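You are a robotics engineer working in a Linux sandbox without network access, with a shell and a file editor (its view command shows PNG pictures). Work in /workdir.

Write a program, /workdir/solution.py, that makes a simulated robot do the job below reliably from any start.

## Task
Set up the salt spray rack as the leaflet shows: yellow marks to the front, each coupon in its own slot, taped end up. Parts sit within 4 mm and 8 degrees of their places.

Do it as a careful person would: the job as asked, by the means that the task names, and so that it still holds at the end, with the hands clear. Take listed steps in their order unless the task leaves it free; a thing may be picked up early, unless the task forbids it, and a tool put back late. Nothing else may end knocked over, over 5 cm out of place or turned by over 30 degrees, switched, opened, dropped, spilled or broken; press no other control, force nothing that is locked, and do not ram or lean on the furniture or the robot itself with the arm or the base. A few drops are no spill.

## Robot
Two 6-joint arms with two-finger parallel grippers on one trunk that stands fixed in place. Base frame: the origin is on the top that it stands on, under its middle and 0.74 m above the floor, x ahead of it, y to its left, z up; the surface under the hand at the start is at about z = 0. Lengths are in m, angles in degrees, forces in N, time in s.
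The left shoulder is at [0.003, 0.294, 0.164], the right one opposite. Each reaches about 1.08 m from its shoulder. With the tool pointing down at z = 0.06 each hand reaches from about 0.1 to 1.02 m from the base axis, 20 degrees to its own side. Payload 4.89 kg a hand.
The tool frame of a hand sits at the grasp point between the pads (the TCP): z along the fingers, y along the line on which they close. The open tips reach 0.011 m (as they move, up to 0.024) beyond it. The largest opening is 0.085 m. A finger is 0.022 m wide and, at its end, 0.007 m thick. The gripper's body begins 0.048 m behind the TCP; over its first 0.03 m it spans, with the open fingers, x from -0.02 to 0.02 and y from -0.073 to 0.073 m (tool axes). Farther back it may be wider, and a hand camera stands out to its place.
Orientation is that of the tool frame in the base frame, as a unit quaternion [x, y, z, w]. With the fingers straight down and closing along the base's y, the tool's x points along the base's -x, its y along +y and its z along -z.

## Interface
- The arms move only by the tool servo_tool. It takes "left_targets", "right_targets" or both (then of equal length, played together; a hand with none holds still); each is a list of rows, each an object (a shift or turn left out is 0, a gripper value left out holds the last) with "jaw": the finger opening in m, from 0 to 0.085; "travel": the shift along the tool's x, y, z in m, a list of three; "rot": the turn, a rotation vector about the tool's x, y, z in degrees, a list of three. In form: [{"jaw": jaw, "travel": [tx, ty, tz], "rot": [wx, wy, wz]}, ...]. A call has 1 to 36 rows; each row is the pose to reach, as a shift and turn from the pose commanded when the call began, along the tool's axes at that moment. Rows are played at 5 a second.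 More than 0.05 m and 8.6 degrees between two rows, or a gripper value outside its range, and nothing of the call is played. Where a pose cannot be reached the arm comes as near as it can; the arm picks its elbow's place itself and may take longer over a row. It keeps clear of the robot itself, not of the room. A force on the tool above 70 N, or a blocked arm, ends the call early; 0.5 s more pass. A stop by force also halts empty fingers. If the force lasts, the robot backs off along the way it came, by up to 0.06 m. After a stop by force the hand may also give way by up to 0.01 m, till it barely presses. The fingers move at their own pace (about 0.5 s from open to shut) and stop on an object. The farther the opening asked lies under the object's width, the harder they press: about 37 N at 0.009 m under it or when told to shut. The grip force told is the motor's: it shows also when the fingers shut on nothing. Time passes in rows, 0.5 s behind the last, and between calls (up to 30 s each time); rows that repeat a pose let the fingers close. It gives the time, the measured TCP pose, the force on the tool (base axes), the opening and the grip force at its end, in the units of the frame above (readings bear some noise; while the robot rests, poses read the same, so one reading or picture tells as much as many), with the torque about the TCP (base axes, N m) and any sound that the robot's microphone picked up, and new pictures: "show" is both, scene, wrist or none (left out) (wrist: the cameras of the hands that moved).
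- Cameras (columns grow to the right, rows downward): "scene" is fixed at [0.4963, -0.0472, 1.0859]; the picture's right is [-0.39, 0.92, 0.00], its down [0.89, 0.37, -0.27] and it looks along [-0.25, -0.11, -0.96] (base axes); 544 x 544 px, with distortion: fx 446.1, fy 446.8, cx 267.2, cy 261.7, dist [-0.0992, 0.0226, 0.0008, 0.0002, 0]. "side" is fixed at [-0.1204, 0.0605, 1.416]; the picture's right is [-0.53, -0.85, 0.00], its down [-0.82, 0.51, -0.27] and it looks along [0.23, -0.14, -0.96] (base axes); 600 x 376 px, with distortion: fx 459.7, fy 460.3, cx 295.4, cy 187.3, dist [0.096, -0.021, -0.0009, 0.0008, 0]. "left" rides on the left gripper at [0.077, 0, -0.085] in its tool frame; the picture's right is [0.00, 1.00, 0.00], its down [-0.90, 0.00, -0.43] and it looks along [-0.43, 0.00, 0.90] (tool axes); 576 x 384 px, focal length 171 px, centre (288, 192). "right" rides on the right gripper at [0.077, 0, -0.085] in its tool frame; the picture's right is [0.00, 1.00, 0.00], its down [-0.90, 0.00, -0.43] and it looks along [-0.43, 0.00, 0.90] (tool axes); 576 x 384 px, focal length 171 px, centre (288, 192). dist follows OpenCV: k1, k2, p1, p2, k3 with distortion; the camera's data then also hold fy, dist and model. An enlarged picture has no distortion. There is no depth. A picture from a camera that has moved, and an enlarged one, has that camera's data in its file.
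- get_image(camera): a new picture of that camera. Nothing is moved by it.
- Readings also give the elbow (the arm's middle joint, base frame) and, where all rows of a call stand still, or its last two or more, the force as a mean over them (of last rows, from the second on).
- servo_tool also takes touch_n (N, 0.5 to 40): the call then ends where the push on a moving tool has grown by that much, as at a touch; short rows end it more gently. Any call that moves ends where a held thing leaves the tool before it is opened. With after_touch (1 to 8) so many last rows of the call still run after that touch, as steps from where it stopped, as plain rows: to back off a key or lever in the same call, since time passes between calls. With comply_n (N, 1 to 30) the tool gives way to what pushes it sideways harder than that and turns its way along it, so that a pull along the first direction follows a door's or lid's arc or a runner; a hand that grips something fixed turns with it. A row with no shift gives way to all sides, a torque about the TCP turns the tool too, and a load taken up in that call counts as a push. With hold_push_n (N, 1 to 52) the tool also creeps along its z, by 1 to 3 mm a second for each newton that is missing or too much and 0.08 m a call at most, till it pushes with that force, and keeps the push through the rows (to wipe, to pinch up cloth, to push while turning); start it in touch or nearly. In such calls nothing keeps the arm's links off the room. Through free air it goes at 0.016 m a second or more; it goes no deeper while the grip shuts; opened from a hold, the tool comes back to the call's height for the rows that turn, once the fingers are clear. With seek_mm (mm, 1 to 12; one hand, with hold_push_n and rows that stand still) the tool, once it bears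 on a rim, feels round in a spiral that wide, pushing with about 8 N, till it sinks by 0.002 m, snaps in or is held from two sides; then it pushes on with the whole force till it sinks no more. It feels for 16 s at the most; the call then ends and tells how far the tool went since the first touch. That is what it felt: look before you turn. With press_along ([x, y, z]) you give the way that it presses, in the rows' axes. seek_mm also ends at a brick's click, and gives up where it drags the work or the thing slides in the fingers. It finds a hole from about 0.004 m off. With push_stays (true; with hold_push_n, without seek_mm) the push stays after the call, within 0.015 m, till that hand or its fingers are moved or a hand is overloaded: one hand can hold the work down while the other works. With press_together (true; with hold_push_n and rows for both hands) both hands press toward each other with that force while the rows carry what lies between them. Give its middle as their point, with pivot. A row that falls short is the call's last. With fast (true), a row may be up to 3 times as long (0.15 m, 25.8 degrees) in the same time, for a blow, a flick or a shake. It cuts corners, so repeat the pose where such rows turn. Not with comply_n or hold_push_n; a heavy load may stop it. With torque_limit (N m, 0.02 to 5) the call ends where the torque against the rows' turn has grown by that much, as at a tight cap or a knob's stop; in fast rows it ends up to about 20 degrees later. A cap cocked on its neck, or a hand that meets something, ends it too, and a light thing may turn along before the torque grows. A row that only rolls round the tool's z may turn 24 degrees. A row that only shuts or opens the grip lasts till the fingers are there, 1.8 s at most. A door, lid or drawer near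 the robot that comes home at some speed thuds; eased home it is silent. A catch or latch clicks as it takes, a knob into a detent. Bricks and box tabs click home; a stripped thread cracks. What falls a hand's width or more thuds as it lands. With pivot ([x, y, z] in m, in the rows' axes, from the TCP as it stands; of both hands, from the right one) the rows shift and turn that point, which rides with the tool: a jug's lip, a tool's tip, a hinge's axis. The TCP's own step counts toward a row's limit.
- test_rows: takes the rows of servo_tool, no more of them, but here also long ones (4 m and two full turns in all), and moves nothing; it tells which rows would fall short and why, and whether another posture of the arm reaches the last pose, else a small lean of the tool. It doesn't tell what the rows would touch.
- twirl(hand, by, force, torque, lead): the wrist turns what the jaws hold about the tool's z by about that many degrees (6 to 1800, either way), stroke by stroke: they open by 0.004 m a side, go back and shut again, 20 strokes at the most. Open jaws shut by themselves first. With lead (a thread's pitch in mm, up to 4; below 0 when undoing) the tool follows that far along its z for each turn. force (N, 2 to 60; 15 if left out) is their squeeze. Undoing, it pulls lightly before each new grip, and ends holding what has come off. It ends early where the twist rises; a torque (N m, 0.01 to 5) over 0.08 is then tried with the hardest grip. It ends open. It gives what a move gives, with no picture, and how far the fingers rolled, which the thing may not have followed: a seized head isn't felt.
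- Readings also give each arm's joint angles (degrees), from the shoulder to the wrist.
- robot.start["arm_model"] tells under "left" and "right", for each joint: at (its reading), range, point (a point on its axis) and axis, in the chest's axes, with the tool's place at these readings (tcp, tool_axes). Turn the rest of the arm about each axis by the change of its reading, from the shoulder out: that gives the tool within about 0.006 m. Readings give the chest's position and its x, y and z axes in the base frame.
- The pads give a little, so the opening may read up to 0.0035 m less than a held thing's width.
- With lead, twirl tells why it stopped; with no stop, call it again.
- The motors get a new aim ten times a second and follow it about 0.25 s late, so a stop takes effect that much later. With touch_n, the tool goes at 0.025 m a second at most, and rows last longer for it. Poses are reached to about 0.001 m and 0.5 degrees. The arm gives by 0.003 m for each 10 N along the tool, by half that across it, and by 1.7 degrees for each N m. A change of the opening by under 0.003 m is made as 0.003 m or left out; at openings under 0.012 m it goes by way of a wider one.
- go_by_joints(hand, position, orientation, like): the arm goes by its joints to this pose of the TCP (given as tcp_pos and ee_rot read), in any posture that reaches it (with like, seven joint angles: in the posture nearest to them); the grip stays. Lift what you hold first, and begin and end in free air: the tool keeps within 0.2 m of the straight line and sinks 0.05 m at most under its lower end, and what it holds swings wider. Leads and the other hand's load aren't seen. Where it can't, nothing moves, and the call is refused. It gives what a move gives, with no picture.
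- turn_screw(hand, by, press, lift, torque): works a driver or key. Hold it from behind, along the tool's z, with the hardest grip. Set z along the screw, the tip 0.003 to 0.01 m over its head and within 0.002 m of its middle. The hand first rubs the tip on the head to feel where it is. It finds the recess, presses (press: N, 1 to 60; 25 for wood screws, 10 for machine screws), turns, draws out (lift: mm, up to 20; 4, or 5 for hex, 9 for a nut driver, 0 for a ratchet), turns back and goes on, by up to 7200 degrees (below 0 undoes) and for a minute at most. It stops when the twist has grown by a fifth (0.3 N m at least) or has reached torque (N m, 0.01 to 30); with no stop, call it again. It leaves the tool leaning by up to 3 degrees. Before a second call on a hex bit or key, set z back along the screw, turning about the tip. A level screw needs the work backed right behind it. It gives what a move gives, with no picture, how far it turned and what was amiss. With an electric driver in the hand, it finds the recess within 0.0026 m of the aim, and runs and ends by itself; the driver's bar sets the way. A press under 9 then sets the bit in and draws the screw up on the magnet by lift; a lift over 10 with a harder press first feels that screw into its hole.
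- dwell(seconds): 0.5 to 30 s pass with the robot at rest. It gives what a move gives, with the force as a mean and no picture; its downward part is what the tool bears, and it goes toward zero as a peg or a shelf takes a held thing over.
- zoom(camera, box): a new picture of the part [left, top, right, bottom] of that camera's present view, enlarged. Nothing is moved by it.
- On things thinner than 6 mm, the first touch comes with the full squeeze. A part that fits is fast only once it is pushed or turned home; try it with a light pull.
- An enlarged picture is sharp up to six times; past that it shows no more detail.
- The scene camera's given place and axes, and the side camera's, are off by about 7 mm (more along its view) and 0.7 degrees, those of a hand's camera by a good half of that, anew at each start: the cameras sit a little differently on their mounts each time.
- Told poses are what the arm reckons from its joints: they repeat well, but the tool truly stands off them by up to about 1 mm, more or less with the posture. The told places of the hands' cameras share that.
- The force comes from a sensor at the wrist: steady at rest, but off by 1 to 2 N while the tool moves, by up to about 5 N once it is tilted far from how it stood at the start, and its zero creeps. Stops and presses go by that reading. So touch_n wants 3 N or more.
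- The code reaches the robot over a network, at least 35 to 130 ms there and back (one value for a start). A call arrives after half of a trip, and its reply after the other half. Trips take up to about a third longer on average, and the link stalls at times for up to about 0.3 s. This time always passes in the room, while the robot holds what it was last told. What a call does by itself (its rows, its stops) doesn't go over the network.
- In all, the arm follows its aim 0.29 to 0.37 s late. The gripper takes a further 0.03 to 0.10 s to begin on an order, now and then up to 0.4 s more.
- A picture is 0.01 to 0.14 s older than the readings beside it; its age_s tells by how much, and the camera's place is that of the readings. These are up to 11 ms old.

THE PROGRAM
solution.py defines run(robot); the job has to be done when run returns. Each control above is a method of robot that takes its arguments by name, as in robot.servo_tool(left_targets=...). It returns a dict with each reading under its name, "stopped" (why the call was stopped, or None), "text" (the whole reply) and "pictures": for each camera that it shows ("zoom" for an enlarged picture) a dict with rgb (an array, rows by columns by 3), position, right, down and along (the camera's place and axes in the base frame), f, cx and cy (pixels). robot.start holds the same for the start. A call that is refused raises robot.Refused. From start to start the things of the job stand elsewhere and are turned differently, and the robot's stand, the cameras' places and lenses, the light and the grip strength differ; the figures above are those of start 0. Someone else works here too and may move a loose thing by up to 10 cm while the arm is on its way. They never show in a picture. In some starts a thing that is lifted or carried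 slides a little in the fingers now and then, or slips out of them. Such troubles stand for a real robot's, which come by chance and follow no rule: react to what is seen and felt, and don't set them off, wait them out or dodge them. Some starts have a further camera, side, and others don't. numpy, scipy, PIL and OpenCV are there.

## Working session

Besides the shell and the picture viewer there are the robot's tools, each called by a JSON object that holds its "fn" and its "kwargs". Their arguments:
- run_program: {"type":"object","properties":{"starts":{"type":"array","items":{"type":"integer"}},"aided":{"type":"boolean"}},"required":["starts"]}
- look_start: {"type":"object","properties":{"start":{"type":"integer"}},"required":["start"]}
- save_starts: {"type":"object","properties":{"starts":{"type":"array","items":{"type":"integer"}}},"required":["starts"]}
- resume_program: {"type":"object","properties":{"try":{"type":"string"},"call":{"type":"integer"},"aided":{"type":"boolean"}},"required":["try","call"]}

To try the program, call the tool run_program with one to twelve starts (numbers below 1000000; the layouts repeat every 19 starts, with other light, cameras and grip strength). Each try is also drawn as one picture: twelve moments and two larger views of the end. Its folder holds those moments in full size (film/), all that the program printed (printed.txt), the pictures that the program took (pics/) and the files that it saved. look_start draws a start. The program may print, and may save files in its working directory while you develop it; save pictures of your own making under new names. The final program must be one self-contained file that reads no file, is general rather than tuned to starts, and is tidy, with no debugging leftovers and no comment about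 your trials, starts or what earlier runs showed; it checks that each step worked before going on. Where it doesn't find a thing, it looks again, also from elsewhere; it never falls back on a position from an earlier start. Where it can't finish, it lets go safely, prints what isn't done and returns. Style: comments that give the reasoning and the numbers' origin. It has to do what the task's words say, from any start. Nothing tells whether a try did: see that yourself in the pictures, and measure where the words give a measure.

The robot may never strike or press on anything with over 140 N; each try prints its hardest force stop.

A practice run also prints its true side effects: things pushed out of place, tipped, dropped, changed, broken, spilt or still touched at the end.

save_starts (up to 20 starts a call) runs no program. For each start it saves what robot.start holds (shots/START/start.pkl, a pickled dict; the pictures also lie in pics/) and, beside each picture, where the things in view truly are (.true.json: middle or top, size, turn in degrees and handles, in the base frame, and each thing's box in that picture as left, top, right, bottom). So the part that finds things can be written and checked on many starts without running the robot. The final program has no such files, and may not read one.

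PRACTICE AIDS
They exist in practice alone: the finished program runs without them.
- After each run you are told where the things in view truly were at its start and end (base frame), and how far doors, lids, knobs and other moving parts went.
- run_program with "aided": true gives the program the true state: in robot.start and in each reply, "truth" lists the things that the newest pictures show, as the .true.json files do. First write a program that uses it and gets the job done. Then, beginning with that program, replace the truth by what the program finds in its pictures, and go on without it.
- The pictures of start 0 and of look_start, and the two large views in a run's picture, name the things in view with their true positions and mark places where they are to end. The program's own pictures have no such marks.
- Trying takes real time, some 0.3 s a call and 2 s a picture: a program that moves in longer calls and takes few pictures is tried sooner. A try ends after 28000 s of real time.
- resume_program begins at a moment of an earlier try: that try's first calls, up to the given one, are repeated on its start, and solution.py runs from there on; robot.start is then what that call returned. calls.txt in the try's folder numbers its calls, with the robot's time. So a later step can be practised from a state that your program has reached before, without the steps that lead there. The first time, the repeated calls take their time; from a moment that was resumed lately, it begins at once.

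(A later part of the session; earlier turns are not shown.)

View /workdir/v/m0.png

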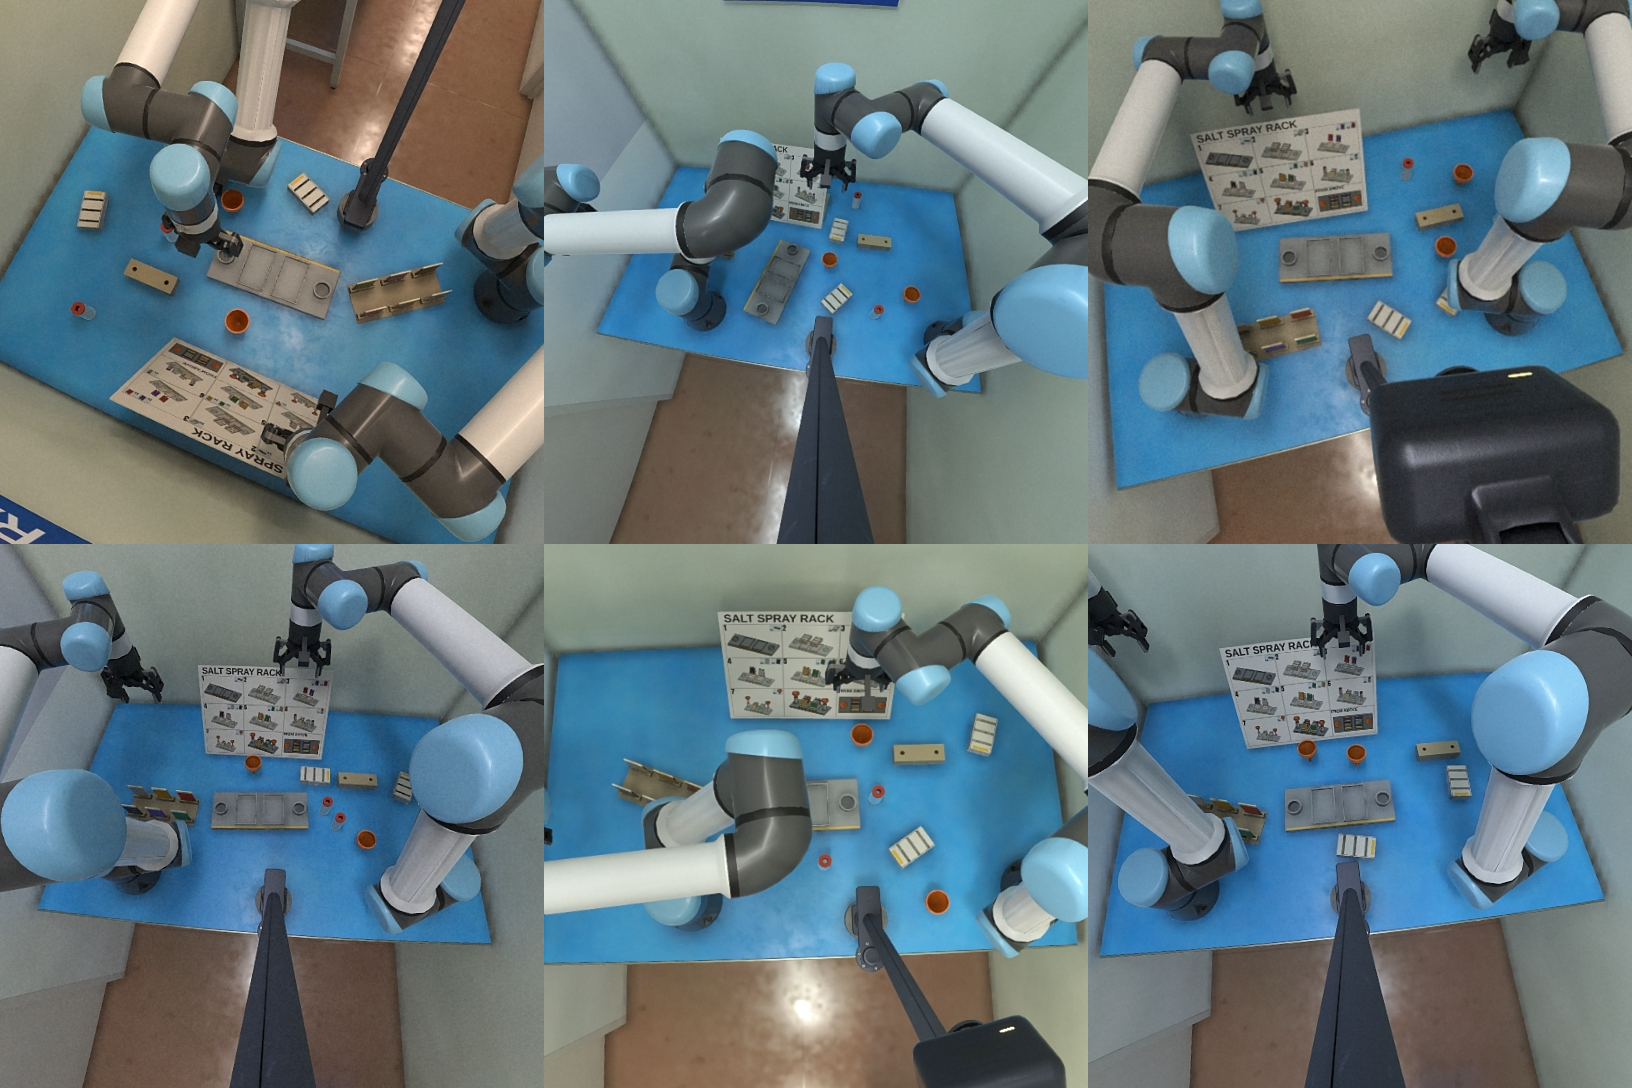

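View /workdir/v/m1.png

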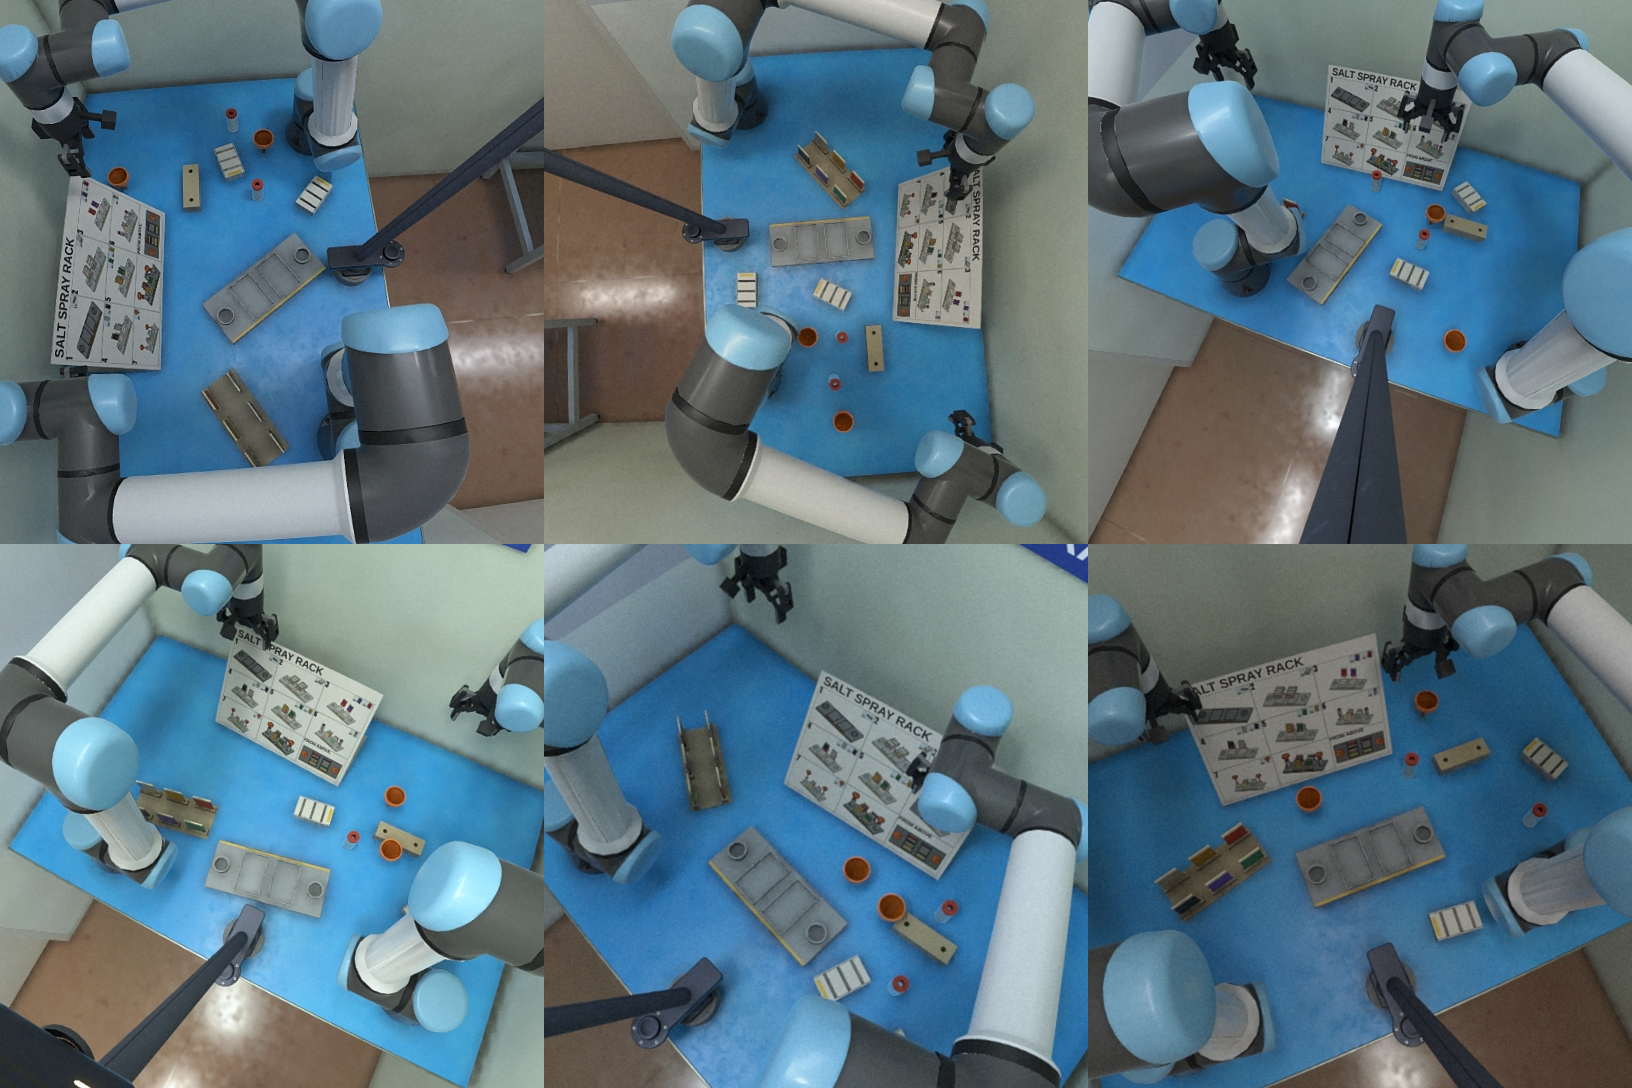

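View /workdir/v/m2.png

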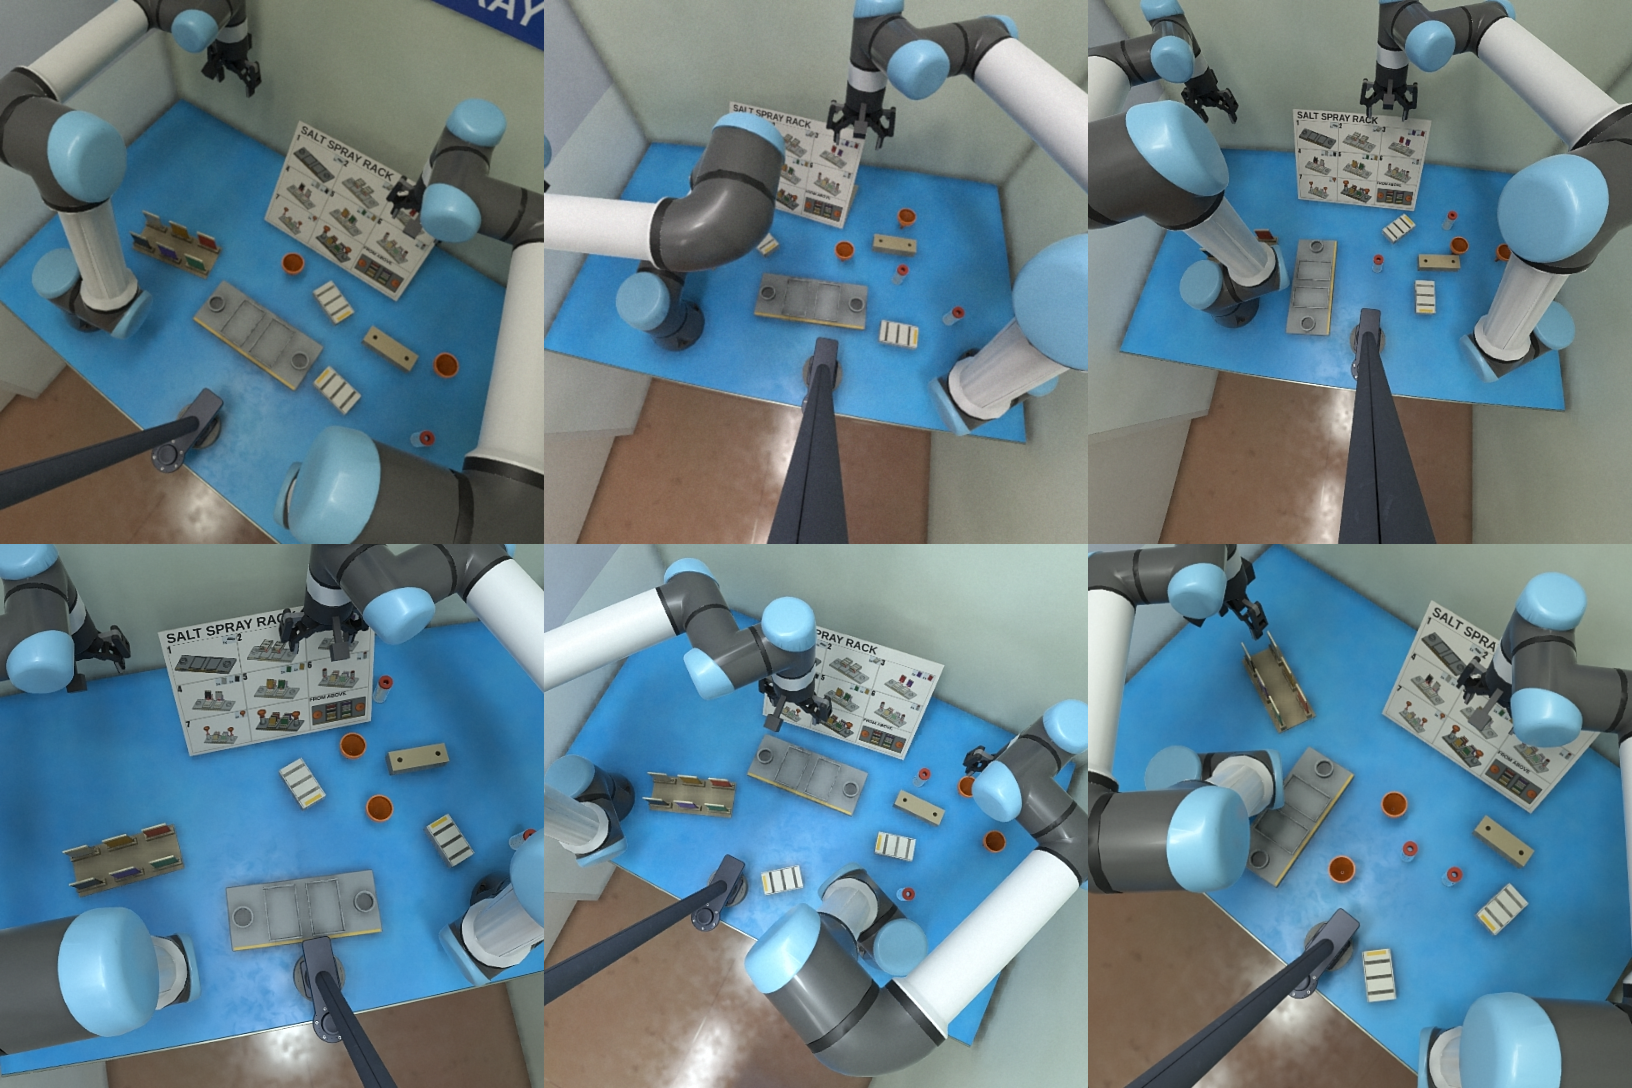

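```bash
cd /workdir; cat > tab.py <<'E'
import json,glob,pickle,sys
def truth(i):
    T={}
    for f in glob.glob(f'shots/{i}/pics/*.true.json'):
        for t in json.load(open(f))['things']:
            T[(t['name'],tuple(t['centre']))]=t
    return [T[k] for k in sorted(T)]
if __name__=='__main__':
  for i in range(19):
    s=pickle.load(open(f'shots/{i}/start.pkl','rb'))
    print('==',i,'L',s['left_tcp_pos'],'R',s['right_tcp_pos'],'cam',s['pictures']['scene']['position'],s['pictures']['scene']['f'],list(s['pictures']), s['chest position'], s['arm_model']['left']['point'][0], s['arm_model']['right']['point'][0])
    for t in truth(i):
        n=t['name'].replace(' test coupon','').replace('fog ','')
        print(f"{n}{t['centre'][:2]}@{t['yaw']:.0f}"+(f"T{t['tilt']}" if t['tilt'] else ''),end='; ')
    print()
E
python3 tab.py
```

```text
== 0 L [0.5585, 0.0486, 0.2669] R [0.2941, -0.2535, 0.2833] cam [ 0.4963 -0.0472  1.0859] 446.1 ['scene', 'right', 'left', 'side'] [-0.0, 0.0001, 0.1641] [0.06, 0.42, 0.0] [0.06, -0.42, 0.0]
black[0.086, 0.21]@-54; brass[0.189, 0.184]@-54; collector[0.24, -0.415]@141; collector[0.502, -0.52]@-63; funnel[0.114, -0.297]@-5; funnel[0.383, -0.165]@0; funnel rest[0.36, -0.41]@-90; green[0.182, 0.078]@-54; leaflet[0.567, -0.088]@-90; nickel[0.141, 0.25]@-54; purple[0.134, 0.144]@-54; red[0.237, 0.118]@-54; salt rack base[0.234, -0.136]@-88; slotted comb[0.001, -0.135]@-27; slotted comb[0.26, -0.638]@-72; 
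== 1 L [0.1595, 0.6732, 0.256] R [0.3863, 0.0376, 0.3222] cam [-0.0953  0.0087  0.8356] 241.4 ['scene', 'right', 'left', 'side'] [-0.0, -0.0003, 0.164] [0.06, 0.42, 0.0] [0.06, -0.42, 0.0]
black[0.295, 0.576]@-92; brass[0.36, 0.491]@-92; coupon stand[0.326, 0.492]@-92; collector[0.127, -0.172]@166; collector[0.594, -0.08]@175; funnel[0.195, -0.283]@76; funnel[0.287, 0.005]@89; funnel rest[0.41, -0.16]@-90; green[0.288, 0.412]@-92; leaflet[0.566, 0.255]@-95; nickel[0.363, 0.573]@-92; purple[0.292, 0.494]@-92; red[0.356, 0.409]@-92; salt rack base[0.21, 0.181]@165; slotted comb[0.164, -0.036]@50; slotted comb[0.448, -0.018]@-99; 
== 2 L [0.6419, 0.0834, 0.2759] R [0.588, -0.4701, 0.3284] cam [-0.0964  0.0421  1.0793] 413.9 ['scene', 'right', 'left', 'side'] [0.0001, -0.0, 0.1638] [0.06, 0.42, 0.0] [0.06, -0.42, 0.0]
black[0.107, 0.29]@-90; brass[0.175, 0.208]@-90; collector[0.315, -0.482]@-43; collector[0.523, -0.262]@70; funnel[0.252, -0.285]@166; funnel[0.456, -0.408]@35; funnel rest[0.36, -0.31]@-90; green[0.106, 0.126]@-90; leaflet[0.549, 0.081]@-94; nickel[0.175, 0.29]@-90; purple[0.107, 0.208]@-90; red[0.174, 0.126]@-90; salt rack base[0.315, 0.004]@-101; slotted comb[0.108, -0.092]@-47; slotted comb[0.13, -0.279]@-141; 
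== 3 L [0.4614, 0.3905, 0.3032] R [0.5606, -0.0348, 0.3227] cam [-0.095   0.0049  0.8354] 279.9 ['scene', 'right', 'left', 'side'] [-0.0001, -0.0001, 0.1641] [0.06, 0.42, 0.0] [0.06, -0.42, 0.0]
black[0.241, 0.467]@-93; brass[0.304, 0.381]@-93; coupon stand[0.27, 0.383]@-93; collector[0.247, -0.185]@-85; collector[0.298, -0.148]@175; funnel[0.184, -0.26]@3; funnel[0.427, 0.094]@2; funnel rest[0.41, -0.26]@-90; green[0.232, 0.303]@-93; leaflet[0.595, 0.068]@-90; nickel[0.309, 0.463]@-93; purple[0.236, 0.385]@-93; red[0.3, 0.3]@-93; salt rack base[0.282, 0.061]@-86; slotted comb[0.4, -0.425]@68; slotted comb[0.422, -0.117]@-2; 
== 4 L [0.1661, 0.6797, 0.324] R [0.475, 0.014, 0.2918] cam [-0.0043  0.1397  1.2799] 521.1 ['scene', 'right', 'left', 'side'] [-0.0001, 0.0, 0.1636] [0.06, 0.42, 0.0] [0.06, -0.42, 0.0]
black[0.331, 0.581]@-112; brass[0.363, 0.48]@-112; coupon stand[0.331, 0.492]@-112; collector[0.138, 0.093]@13; collector[0.301, -0.043]@164; funnel[0.033, -0.165]@105; funnel[0.449, -0.012]@121; funnel rest[0.41, -0.16]@-90; green[0.269, 0.429]@-112; leaflet[0.618, 0.111]@-92; nickel[0.394, 0.556]@-112; purple[0.3, 0.505]@-112; red[0.332, 0.404]@-112; salt rack base[0.285, 0.154]@-89; slotted comb[0.17, -0.124]@-147; slotted comb[0.461, -0.336]@-108; 
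== 5 L [0.6275, 0.5083, 0.31] R [0.5594, -0.0402, 0.2819] cam [-0.0963 -0.007   0.8345] 313.6 ['scene', 'right', 'left', 'side'] [0.0001, 0.0001, 0.164] [0.06, 0.42, 0.0] [0.06, -0.42, 0.0]
black[0.242, 0.427]@-106; brass[0.285, 0.329]@-106; collector[0.208, -0.516]@129; collector[0.414, -0.485]@-130; funnel[0.395, -0.057]@33; funnel[0.428, 0.084]@-141; funnel rest[0.41, -0.31]@-90; green[0.197, 0.269]@-106; leaflet[0.594, 0.074]@-89; nickel[0.307, 0.408]@-106; purple[0.22, 0.348]@-106; red[0.263, 0.25]@-106; salt rack base[0.264, 0.008]@-90; slotted comb[0.135, -0.028]@-12; slotted comb[0.298, -0.349]@-95; 
== 6 L [0.5744, 0.304, 0.2726] R [0.5728, -0.1883, 0.3391] cam [0.2326 0.299  1.0817] 428.0 ['scene', 'right', 'left', 'side'] [0.0, -0.0001, 0.1641] [0.06, 0.42, 0.0] [0.06, -0.42, 0.0]
black[0.231, 0.407]@-58; brass[0.332, 0.374]@-58; coupon stand[0.304, 0.356]@-58; collector[0.229, -0.227]@139; collector[0.286, -0.457]@-88; funnel[0.202, -0.369]@103; funnel[0.602, -0.286]@63; funnel rest[0.41, -0.26]@-90; green[0.319, 0.268]@-58; leaflet[0.591, 0.011]@-92; nickel[0.289, 0.443]@-58; purple[0.275, 0.337]@-58; red[0.376, 0.305]@-58; salt rack base[0.229, 0.035]@-145; slotted comb[0.075, -0.211]@-40; slotted comb[0.302, -0.335]@-164; 
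== 7 L [0.5593, 0.0441, 0.3286] R [0.5437, -0.5486, 0.2617] cam [ 0.2466 -0.2272  1.1086] 373.6 ['scene', 'right', 'left', 'side'] [0.0001, -0.0, 0.1639] [0.06, 0.42, 0.0] [0.06, -0.42, 0.0]
black[0.241, 0.225]@-52; brass[0.345, 0.202]@-52; coupon stand[0.318, 0.181]@-52; collector[0.288, -0.446]@49; collector[0.315, -0.32]@-87; funnel[0.22, -0.313]@50; funnel[0.304, -0.549]@22; funnel rest[0.41, -0.36]@-90; green[0.341, 0.095]@-52; leaflet[0.597, -0.091]@-98; nickel[0.295, 0.267]@-52; purple[0.291, 0.16]@-52; red[0.395, 0.137]@-52; salt rack base[0.277, -0.037]@-179; slotted comb[0.048, -0.169]@177; slotted comb[0.299, -0.197]@-120; 
== 8 L [0.4608, 0.5472, 0.3098] R [0.473, 0.0371, 0.2801] cam [-0.1046  0.02    0.8305] 300.4 ['scene', 'right', 'left', 'side'] [-0.0, 0.0, 0.164] [0.06, 0.42, 0.0] [0.06, -0.42, 0.0]
black[0.232, 0.528]@-93; brass[0.295, 0.442]@-93; coupon stand[0.261, 0.444]@-93; collector[0.317, -0.043]@5; collector[0.468, 0.147]@110; funnel[0.057, -0.192]@-138; funnel[0.399, -0.058]@164; funnel rest[0.41, -0.16]@-90; green[0.222, 0.364]@-93; leaflet[0.613, 0.15]@-87; nickel[0.3, 0.524]@-93; purple[0.227, 0.446]@-93; red[0.29, 0.36]@-93; salt rack base[0.208, 0.186]@-16; slotted comb[0.209, -0.037]@173; slotted comb[0.526, -0.153]@-39; 
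== 9 L [0.6016, 0.2777, 0.3199] R [0.6537, -0.2821, 0.2721] cam [-2.0000e-04 -7.2300e-02  1.0805e+00] 408.2 ['scene', 'right', 'left', 'side'] [-0.0001, -0.0001, 0.164] [0.06, 0.42, 0.0] [0.06, -0.42, 0.0]
black[0.168, 0.406]@-80; brass[0.249, 0.337]@-80; collector[0.114, -0.306]@139; collector[0.344, -0.142]@-38; funnel[0.356, -0.242]@51; funnel[0.499, -0.202]@-86; funnel rest[0.41, -0.26]@-90; green[0.196, 0.244]@-80; leaflet[0.6, 0.15]@-95; nickel[0.235, 0.417]@-80; purple[0.182, 0.325]@-80; red[0.263, 0.256]@-80; salt rack base[0.163, 0.013]@101; slotted comb[0.267, -0.384]@56; slotted comb[0.382, -0.021]@7; 
== 10 L [0.6241, 0.4218, 0.3144] R [0.5509, -0.1058, 0.2417] cam [ 0.1068 -0.2229  1.0482] 499.3 ['scene', 'right', 'left', 'side'] [-0.0001, 0.0, 0.164] [0.06, 0.42, 0.0] [0.06, -0.42, 0.0]
black[0.378, 0.486]@-121; brass[0.394, 0.381]@-121; coupon stand[0.364, 0.399]@-121; collector[0.297, -0.27]@-142; collector[0.479, -0.247]@-167; funnel[0.399, -0.16]@-65; funnel[0.408, -0.056]@119; funnel rest[0.411, -0.248]@-82; green[0.293, 0.346]@-121; leaflet[0.596, 0.032]@-81; nickel[0.436, 0.451]@-121; purple[0.335, 0.416]@-121; red[0.351, 0.311]@-121; salt rack base[0.266, 0.042]@-92; slotted comb[0.187, -0.338]@-109; slotted comb[0.232, -0.183]@-109; 
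== 11 L [0.5621, 0.2215, 0.29] R [0.5011, -0.2522, 0.297] cam [-0.0046  0.0778  1.0766] 494.6 ['scene', 'right', 'left', 'side'] [0.0001, 0.0, 0.164] [0.06, 0.42, 0.0] [0.06, -0.42, 0.0]
black[0.304, 0.334]@-75; brass[0.392, 0.273]@-75; coupon stand[0.359, 0.264]@-75; collector[0.208, -0.442]@92; collector[0.425, -0.232]@124; funnel[0.422, 0.016]@100; funnel[0.554, -0.33]@170; funnel rest[0.41, -0.36]@-90; green[0.348, 0.176]@-75; leaflet[0.591, -0.01]@-93; nickel[0.37, 0.352]@-75; purple[0.326, 0.255]@-75; red[0.413, 0.194]@-75; salt rack base[0.267, -0.067]@-91; slotted comb[0.067, -0.177]@174; slotted comb[0.329, -0.547]@112; 
== 12 L [0.6693, 0.3977, 0.2828] R [0.5386, -0.1574, 0.3379] cam [ 0.0246 -0.1776  1.0774] 437.9 ['scene', 'right', 'left', 'side'] [0.0, -0.0, 0.164] [0.06, 0.42, 0.0] [0.06, -0.42, 0.0]
black[0.264, 0.419]@-77; brass[0.349, 0.354]@-77; collector[0.137, -0.292]@-56; collector[0.27, -0.422]@-171; funnel[0.437, -0.383]@124; funnel[0.44, 0.051]@-42; funnel rest[0.41, -0.26]@-90; green[0.301, 0.259]@-77; leaflet[0.628, -0.001]@-89; nickel[0.331, 0.434]@-77; purple[0.283, 0.339]@-77; red[0.367, 0.274]@-77; salt rack base[0.254, 0.025]@-89; slotted comb[0.253, -0.208]@172; slotted comb[0.43, -0.083]@-22; 
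== 13 L [0.1748, 0.6547, 0.2813] R [0.4746, 0.0001, 0.3402] cam [-0.094   0.0115  0.837 ] 305.2 ['scene', 'right', 'left', 'side'] [-0.0, -0.0, 0.1638] [0.06, 0.42, 0.0] [0.06, -0.42, 0.0]
black[0.325, 0.55]@-111; brass[0.359, 0.449]@-111; coupon stand[0.327, 0.461]@-111; collector[0.204, -0.33]@-42; collector[0.303, -0.178]@106; funnel[0.34, -0.01]@-175; funnel[0.489, -0.184]@-78; funnel rest[0.41, -0.16]@-90; green[0.266, 0.397]@-111; leaflet[0.585, 0.195]@-101; nickel[0.388, 0.526]@-111; purple[0.295, 0.474]@-111; red[0.329, 0.373]@-111; salt rack base[0.193, 0.06]@-88; slotted comb[0.135, -0.187]@-2; slotted comb[0.361, 0.247]@-40; 
== 14 L [0.5445, 0.5075, 0.2803] R [0.561, 0.0125, 0.3106] cam [-0.0993  0.0078  0.8322] 273.9 ['scene', 'right', 'left', 'side'] [0.0001, 0.0001, 0.164] [0.06, 0.42, 0.0] [0.06, -0.42, 0.0]
black[0.205, 0.526]@-84; brass[0.281, 0.452]@-84; coupon stand[0.247, 0.448]@-84; collector[0.233, -0.008]@-62; collector[0.418, -0.235]@-55; funnel[0.306, -0.402]@114; funnel[0.313, -0.255]@-74; green[0.222, 0.363]@-84; leaflet[0.562, 0.089]@-91; nickel[0.273, 0.533]@-84; purple[0.213, 0.445]@-84; red[0.29, 0.37]@-84; salt rack base[0.152, 0.186]@4; slotted comb[0.149, -0.162]@-86; slotted comb[0.379, -0.069]@45; 
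== 15 L [0.569, 0.303, 0.3238] R [0.5544, -0.0893, 0.317] cam [0.0712 0.0985 1.1099] 523.7 ['scene', 'right', 'left', 'side'] [0.0001, -0.0, 0.1641] [0.06, 0.42, 0.0] [0.06, -0.42, 0.0]
black[0.26, 0.431]@-84; brass[0.336, 0.356]@-84; coupon stand[0.302, 0.353]@-84; collector[0.188, -0.485]@33; collector[0.58, -0.268]@95; funnel[0.304, -0.186]@155; funnel[0.448, -0.163]@167; funnel rest[0.41, -0.31]@-90; green[0.277, 0.268]@-84; leaflet[0.612, -0.02]@-88; nickel[0.328, 0.438]@-84; purple[0.268, 0.349]@-84; red[0.344, 0.275]@-84; salt rack base[0.133, 0.004]@-93; slotted comb[0.218, -0.332]@110; slotted comb[0.398, -0.046]@-69; 
== 16 L [0.3883, -0.0123, 0.3389] R [0.4342, -0.4293, 0.3226] cam [ 0.0569 -0.2107  1.1374] 428.0 ['scene', 'right', 'left', 'side'] [-0.0, -0.0002, 0.1639] [0.06, 0.42, 0.0] [0.06, -0.42, 0.0]
black[0.111, 0.273]@-69; brass[0.203, 0.221]@-69; collector[0.184, -0.416]@0; collector[0.485, -0.331]@-124; funnel[0.403, -0.565]@163; funnel[0.507, -0.45]@-8; funnel rest[0.41, -0.36]@-90; green[0.169, 0.12]@-69; leaflet[0.591, -0.049]@-83; nickel[0.175, 0.297]@-69; purple[0.14, 0.197]@-69; red[0.232, 0.144]@-69; salt rack base[0.365, -0.048]@-86; slotted comb[0.078, -0.117]@-142; slotted comb[0.288, -0.344]@-166; 
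== 17 L [0.3651, 0.5077, 0.2789] R [0.4749, 0.0099, 0.3294] cam [ 0.0265 -0.0496  1.0851] 491.3 ['scene', 'right', 'left', 'side'] [-0.0001, 0.0001, 0.164] [0.06, 0.42, 0.0] [0.06, -0.42, 0.0]
black[0.398, 0.579]@-114; brass[0.426, 0.477]@-114; coupon stand[0.395, 0.49]@-114; collector[0.259, -0.01]@-143; collector[0.272, -0.114]@41; funnel[0.137, 0.074]@-53; funnel[0.315, 0.074]@10; funnel rest[0.41, -0.16]@-90; green[0.331, 0.429]@-114; leaflet[0.6, 0.037]@-88; nickel[0.46, 0.551]@-114; purple[0.364, 0.504]@-114; red[0.393, 0.402]@-114; salt rack base[0.171, 0.245]@5; slotted comb[0.019, -0.116]@135; slotted comb[0.287, -0.24]@-101; 
== 18 L [0.1935, 0.6335, 0.331] R [0.4739, -0.0345, 0.2531] cam [-0.0962  0.0094  0.8349] 310.3 ['scene', 'right', 'left', 'side'] [-0.0, -0.0001, 0.164] [0.06, 0.42, 0.0] [0.06, -0.42, 0.0]
black[0.236, 0.495]@-65; brass[0.333, 0.449]@-65; coupon stand[0.302, 0.435]@-65; collector[0.256, -0.357]@111; collector[0.324, -0.317]@65; funnel[0.47, -0.083]@173; funnel[0.548, -0.259]@30; funnel rest[0.41, -0.21]@-90; green[0.306, 0.346]@-65; leaflet[0.58, 0.202]@-104; nickel[0.298, 0.524]@-65; purple[0.271, 0.421]@-65; red[0.368, 0.375]@-65; salt rack base[0.311, 0.083]@-91; slotted comb[0.131, 0.065]@59; slotted comb[0.174, -0.147]@-125; 
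```

```bash
cd /workdir; cat > solution.py <<'E'
import numpy as np, json
from PIL import Image
def run(robot):
    r=robot.zoom(camera='scene',box=[100,100,290,240])
    print(r['text'])
    print({k:(v if k!='rgb' else v.shape) for k,v in r['pictures']['zoom'].items()})
    for b in ([105,130,165,190],[160,120,220,180],[210,110,280,180],[110,160,170,220],[160,155,220,215],[215,150,280,215],[115,185,175,245],[165,180,225,240],[215,170,280,230],[185,215,310,300],[140,300,240,370],[270,290,330,350],[300,150,400,270]):
        r=robot.zoom(camera='scene',box=b)
    print(r['text'])
E
```

```text
(no output)
```

{"fn": "run_program", "kwargs": {"starts": [2]}}

```text
start 2: the program ran to its end; ended at 1 s after 14 calls; force stops 0; side effects: none; picture: runs/002_start2/film.png
truly, at the start (base frame, m): salt rack base middle [0.315, 0.004, 0.017], turned -101.0 degrees; brass test coupon middle [0.175, 0.208, 0.042], turned -90.0 degrees; black test coupon middle [0.107, 0.29, 0.042], turned -90.0 degrees; red test coupon middle [0.174, 0.126, 0.042], turned -90.0 degrees; green test coupon middle [0.106, 0.126, 0.042], turned -90.0 degrees; nickel test coupon middle [0.175, 0.29, 0.042], turned -90.0 degrees; purple test coupon middle [0.107, 0.208, 0.042], turned -90.0 degrees; slotted comb middle [0.108, -0.092, 0.013], turned -47.0 degrees; fog collector middle [0.315, -0.482, 0.038], turned -43.0 degrees; fog funnel middle [0.252, -0.285, 0.036], turned 166.0 degrees; slotted comb middle [0.13, -0.279, 0.013], turned -141.0 degrees; fog collector middle [0.523, -0.262, 0.038], turned 70.0 degrees; fog funnel middle [0.456, -0.408, 0.036], turned 35.0 degrees; leaflet middle [0.549, 0.081, 0.133], turned -94.0 degrees; funnel rest middle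 [0.36, -0.31, 0.017], turned -90.0 degrees
truly, at the end (base frame, m): salt rack base middle [0.315, 0.004, 0.017], turned -101.0 degrees; brass test coupon middle [0.175, 0.208, 0.042], turned -90.0 degrees; black test coupon middle [0.107, 0.29, 0.042], turned -90.0 degrees; red test coupon middle [0.174, 0.126, 0.042], turned -90.0 degrees; green test coupon middle [0.106, 0.126, 0.042], turned -90.0 degrees; nickel test coupon middle [0.175, 0.29, 0.042], turned -90.0 degrees; purple test coupon middle [0.107, 0.208, 0.042], turned -90.0 degrees; slotted comb middle [0.108, -0.092, 0.013], turned -47.0 degrees; fog collector middle [0.315, -0.482, 0.038], turned -43.0 degrees; fog funnel middle [0.252, -0.285, 0.036], turned 166.0 degrees; slotted comb middle [0.13, -0.279, 0.013], turned -141.0 degrees; fog collector middle [0.523, -0.262, 0.038], turned 70.0 degrees; fog funnel middle [0.456, -0.408, 0.036], turned 35.0 degrees; leaflet middle [0.549, 0.081, 0.133], turned -94.0 degrees; funnel rest middle [0.36, -0.31, 0.017], turned -90.0 degrees
2.78 times; it has an f, cx and cy of its own
{'position': array([-0.0964,  0.0421,  1.0793]), 'right': array([-0.2533, -0.9674,  0.    ]), 'down': array([-0.9089,  0.238 , -0.3424]), 'along': array([ 0.3312, -0.0867, -0.9396]), 'f': 1149.8, 'cx': 479.7, 'cy': 533.7, 'age_s': 0.092, 'rgb': (544, 544, 3)}
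4.46 times; it has an f, cx and cy of its own
```

```bash
cd /workdir; ls -R runs/002_start2; cat runs/002_start2/calls.txt; cat > mont.py <<'E'
import sys
from PIL import Image
def mont(files,out,cols=3,scale=1.0):
    ims=[Image.open(f).convert('RGB') if isinstance(f,str) else Image.fromarray(f) for f in files]
    if scale!=1: ims=[i.resize((int(i.width*scale),int(i.height*scale)),Image.LANCZOS) for i in ims]
    w=max(i.width for i in ims);h=max(i.height for i in ims)
    W=Image.new('RGB',(w*min(cols,len(ims)),h*((len(ims)+cols-1)//cols)))
    for j,i in enumerate(ims): W.paste(i,((j%cols)*w,(j//cols)*h))
    W.save(out)
if __name__=='__main__':
    mont(sys.argv[4:],sys.argv[1],int(sys.argv[2]),float(sys.argv[3]))
E
ls runs/002_start2/pics/*zoom*.png | sed -n 2,10p | xargs python3 mont.py v/a.png 3 1;  ls runs/002_start2/pics/*zoom*.png | sed -n '1p;11,14p' | xargs python3 mont.py v/b.png 3 1
```

```text
runs/002_start2:
calls.txt
film
film.png
pics
printed.txt
solution.py

runs/002_start2/film:
00_0s.png
01_0s.png
02_0s.png
03_0s.png
04_0s.png
05_0s.png
06_1s.png
07_1s.png
08_1s.png
09_1s.png
10_1s.png
11_1s.png

runs/002_start2/pics:
000_left.json
000_left.png
000_right.json
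000_right.png
000_scene.json
000_scene.png
000_side.json
000_side.png
001_zoom.json
001_zoom.png
002_zoom.json
002_zoom.png
003_zoom.json
003_zoom.png
004_zoom.json
004_zoom.png
005_zoom.json
005_zoom.png
006_zoom.json
006_zoom.png
007_zoom.json
007_zoom.png
008_zoom.json
008_zoom.png
009_zoom.json
009_zoom.png
010_zoom.json
010_zoom.png
011_zoom.json
011_zoom.png
012_zoom.json
012_zoom.png
013_zoom.json
013_zoom.png
014_zoom.json
014_zoom.png
1 0.1 s zoom
2 0.1 s zoom
3 0.1 s zoom
4 0.2 s zoom
5 0.3 s zoom
6 0.3 s zoom
7 0.4 s zoom
8 0.4 s zoom
9 0.5 s zoom
10 0.5 s zoom
11 0.6 s zoom
12 0.6 s zoom
13 0.7 s zoom
14 0.7 s zoom
```

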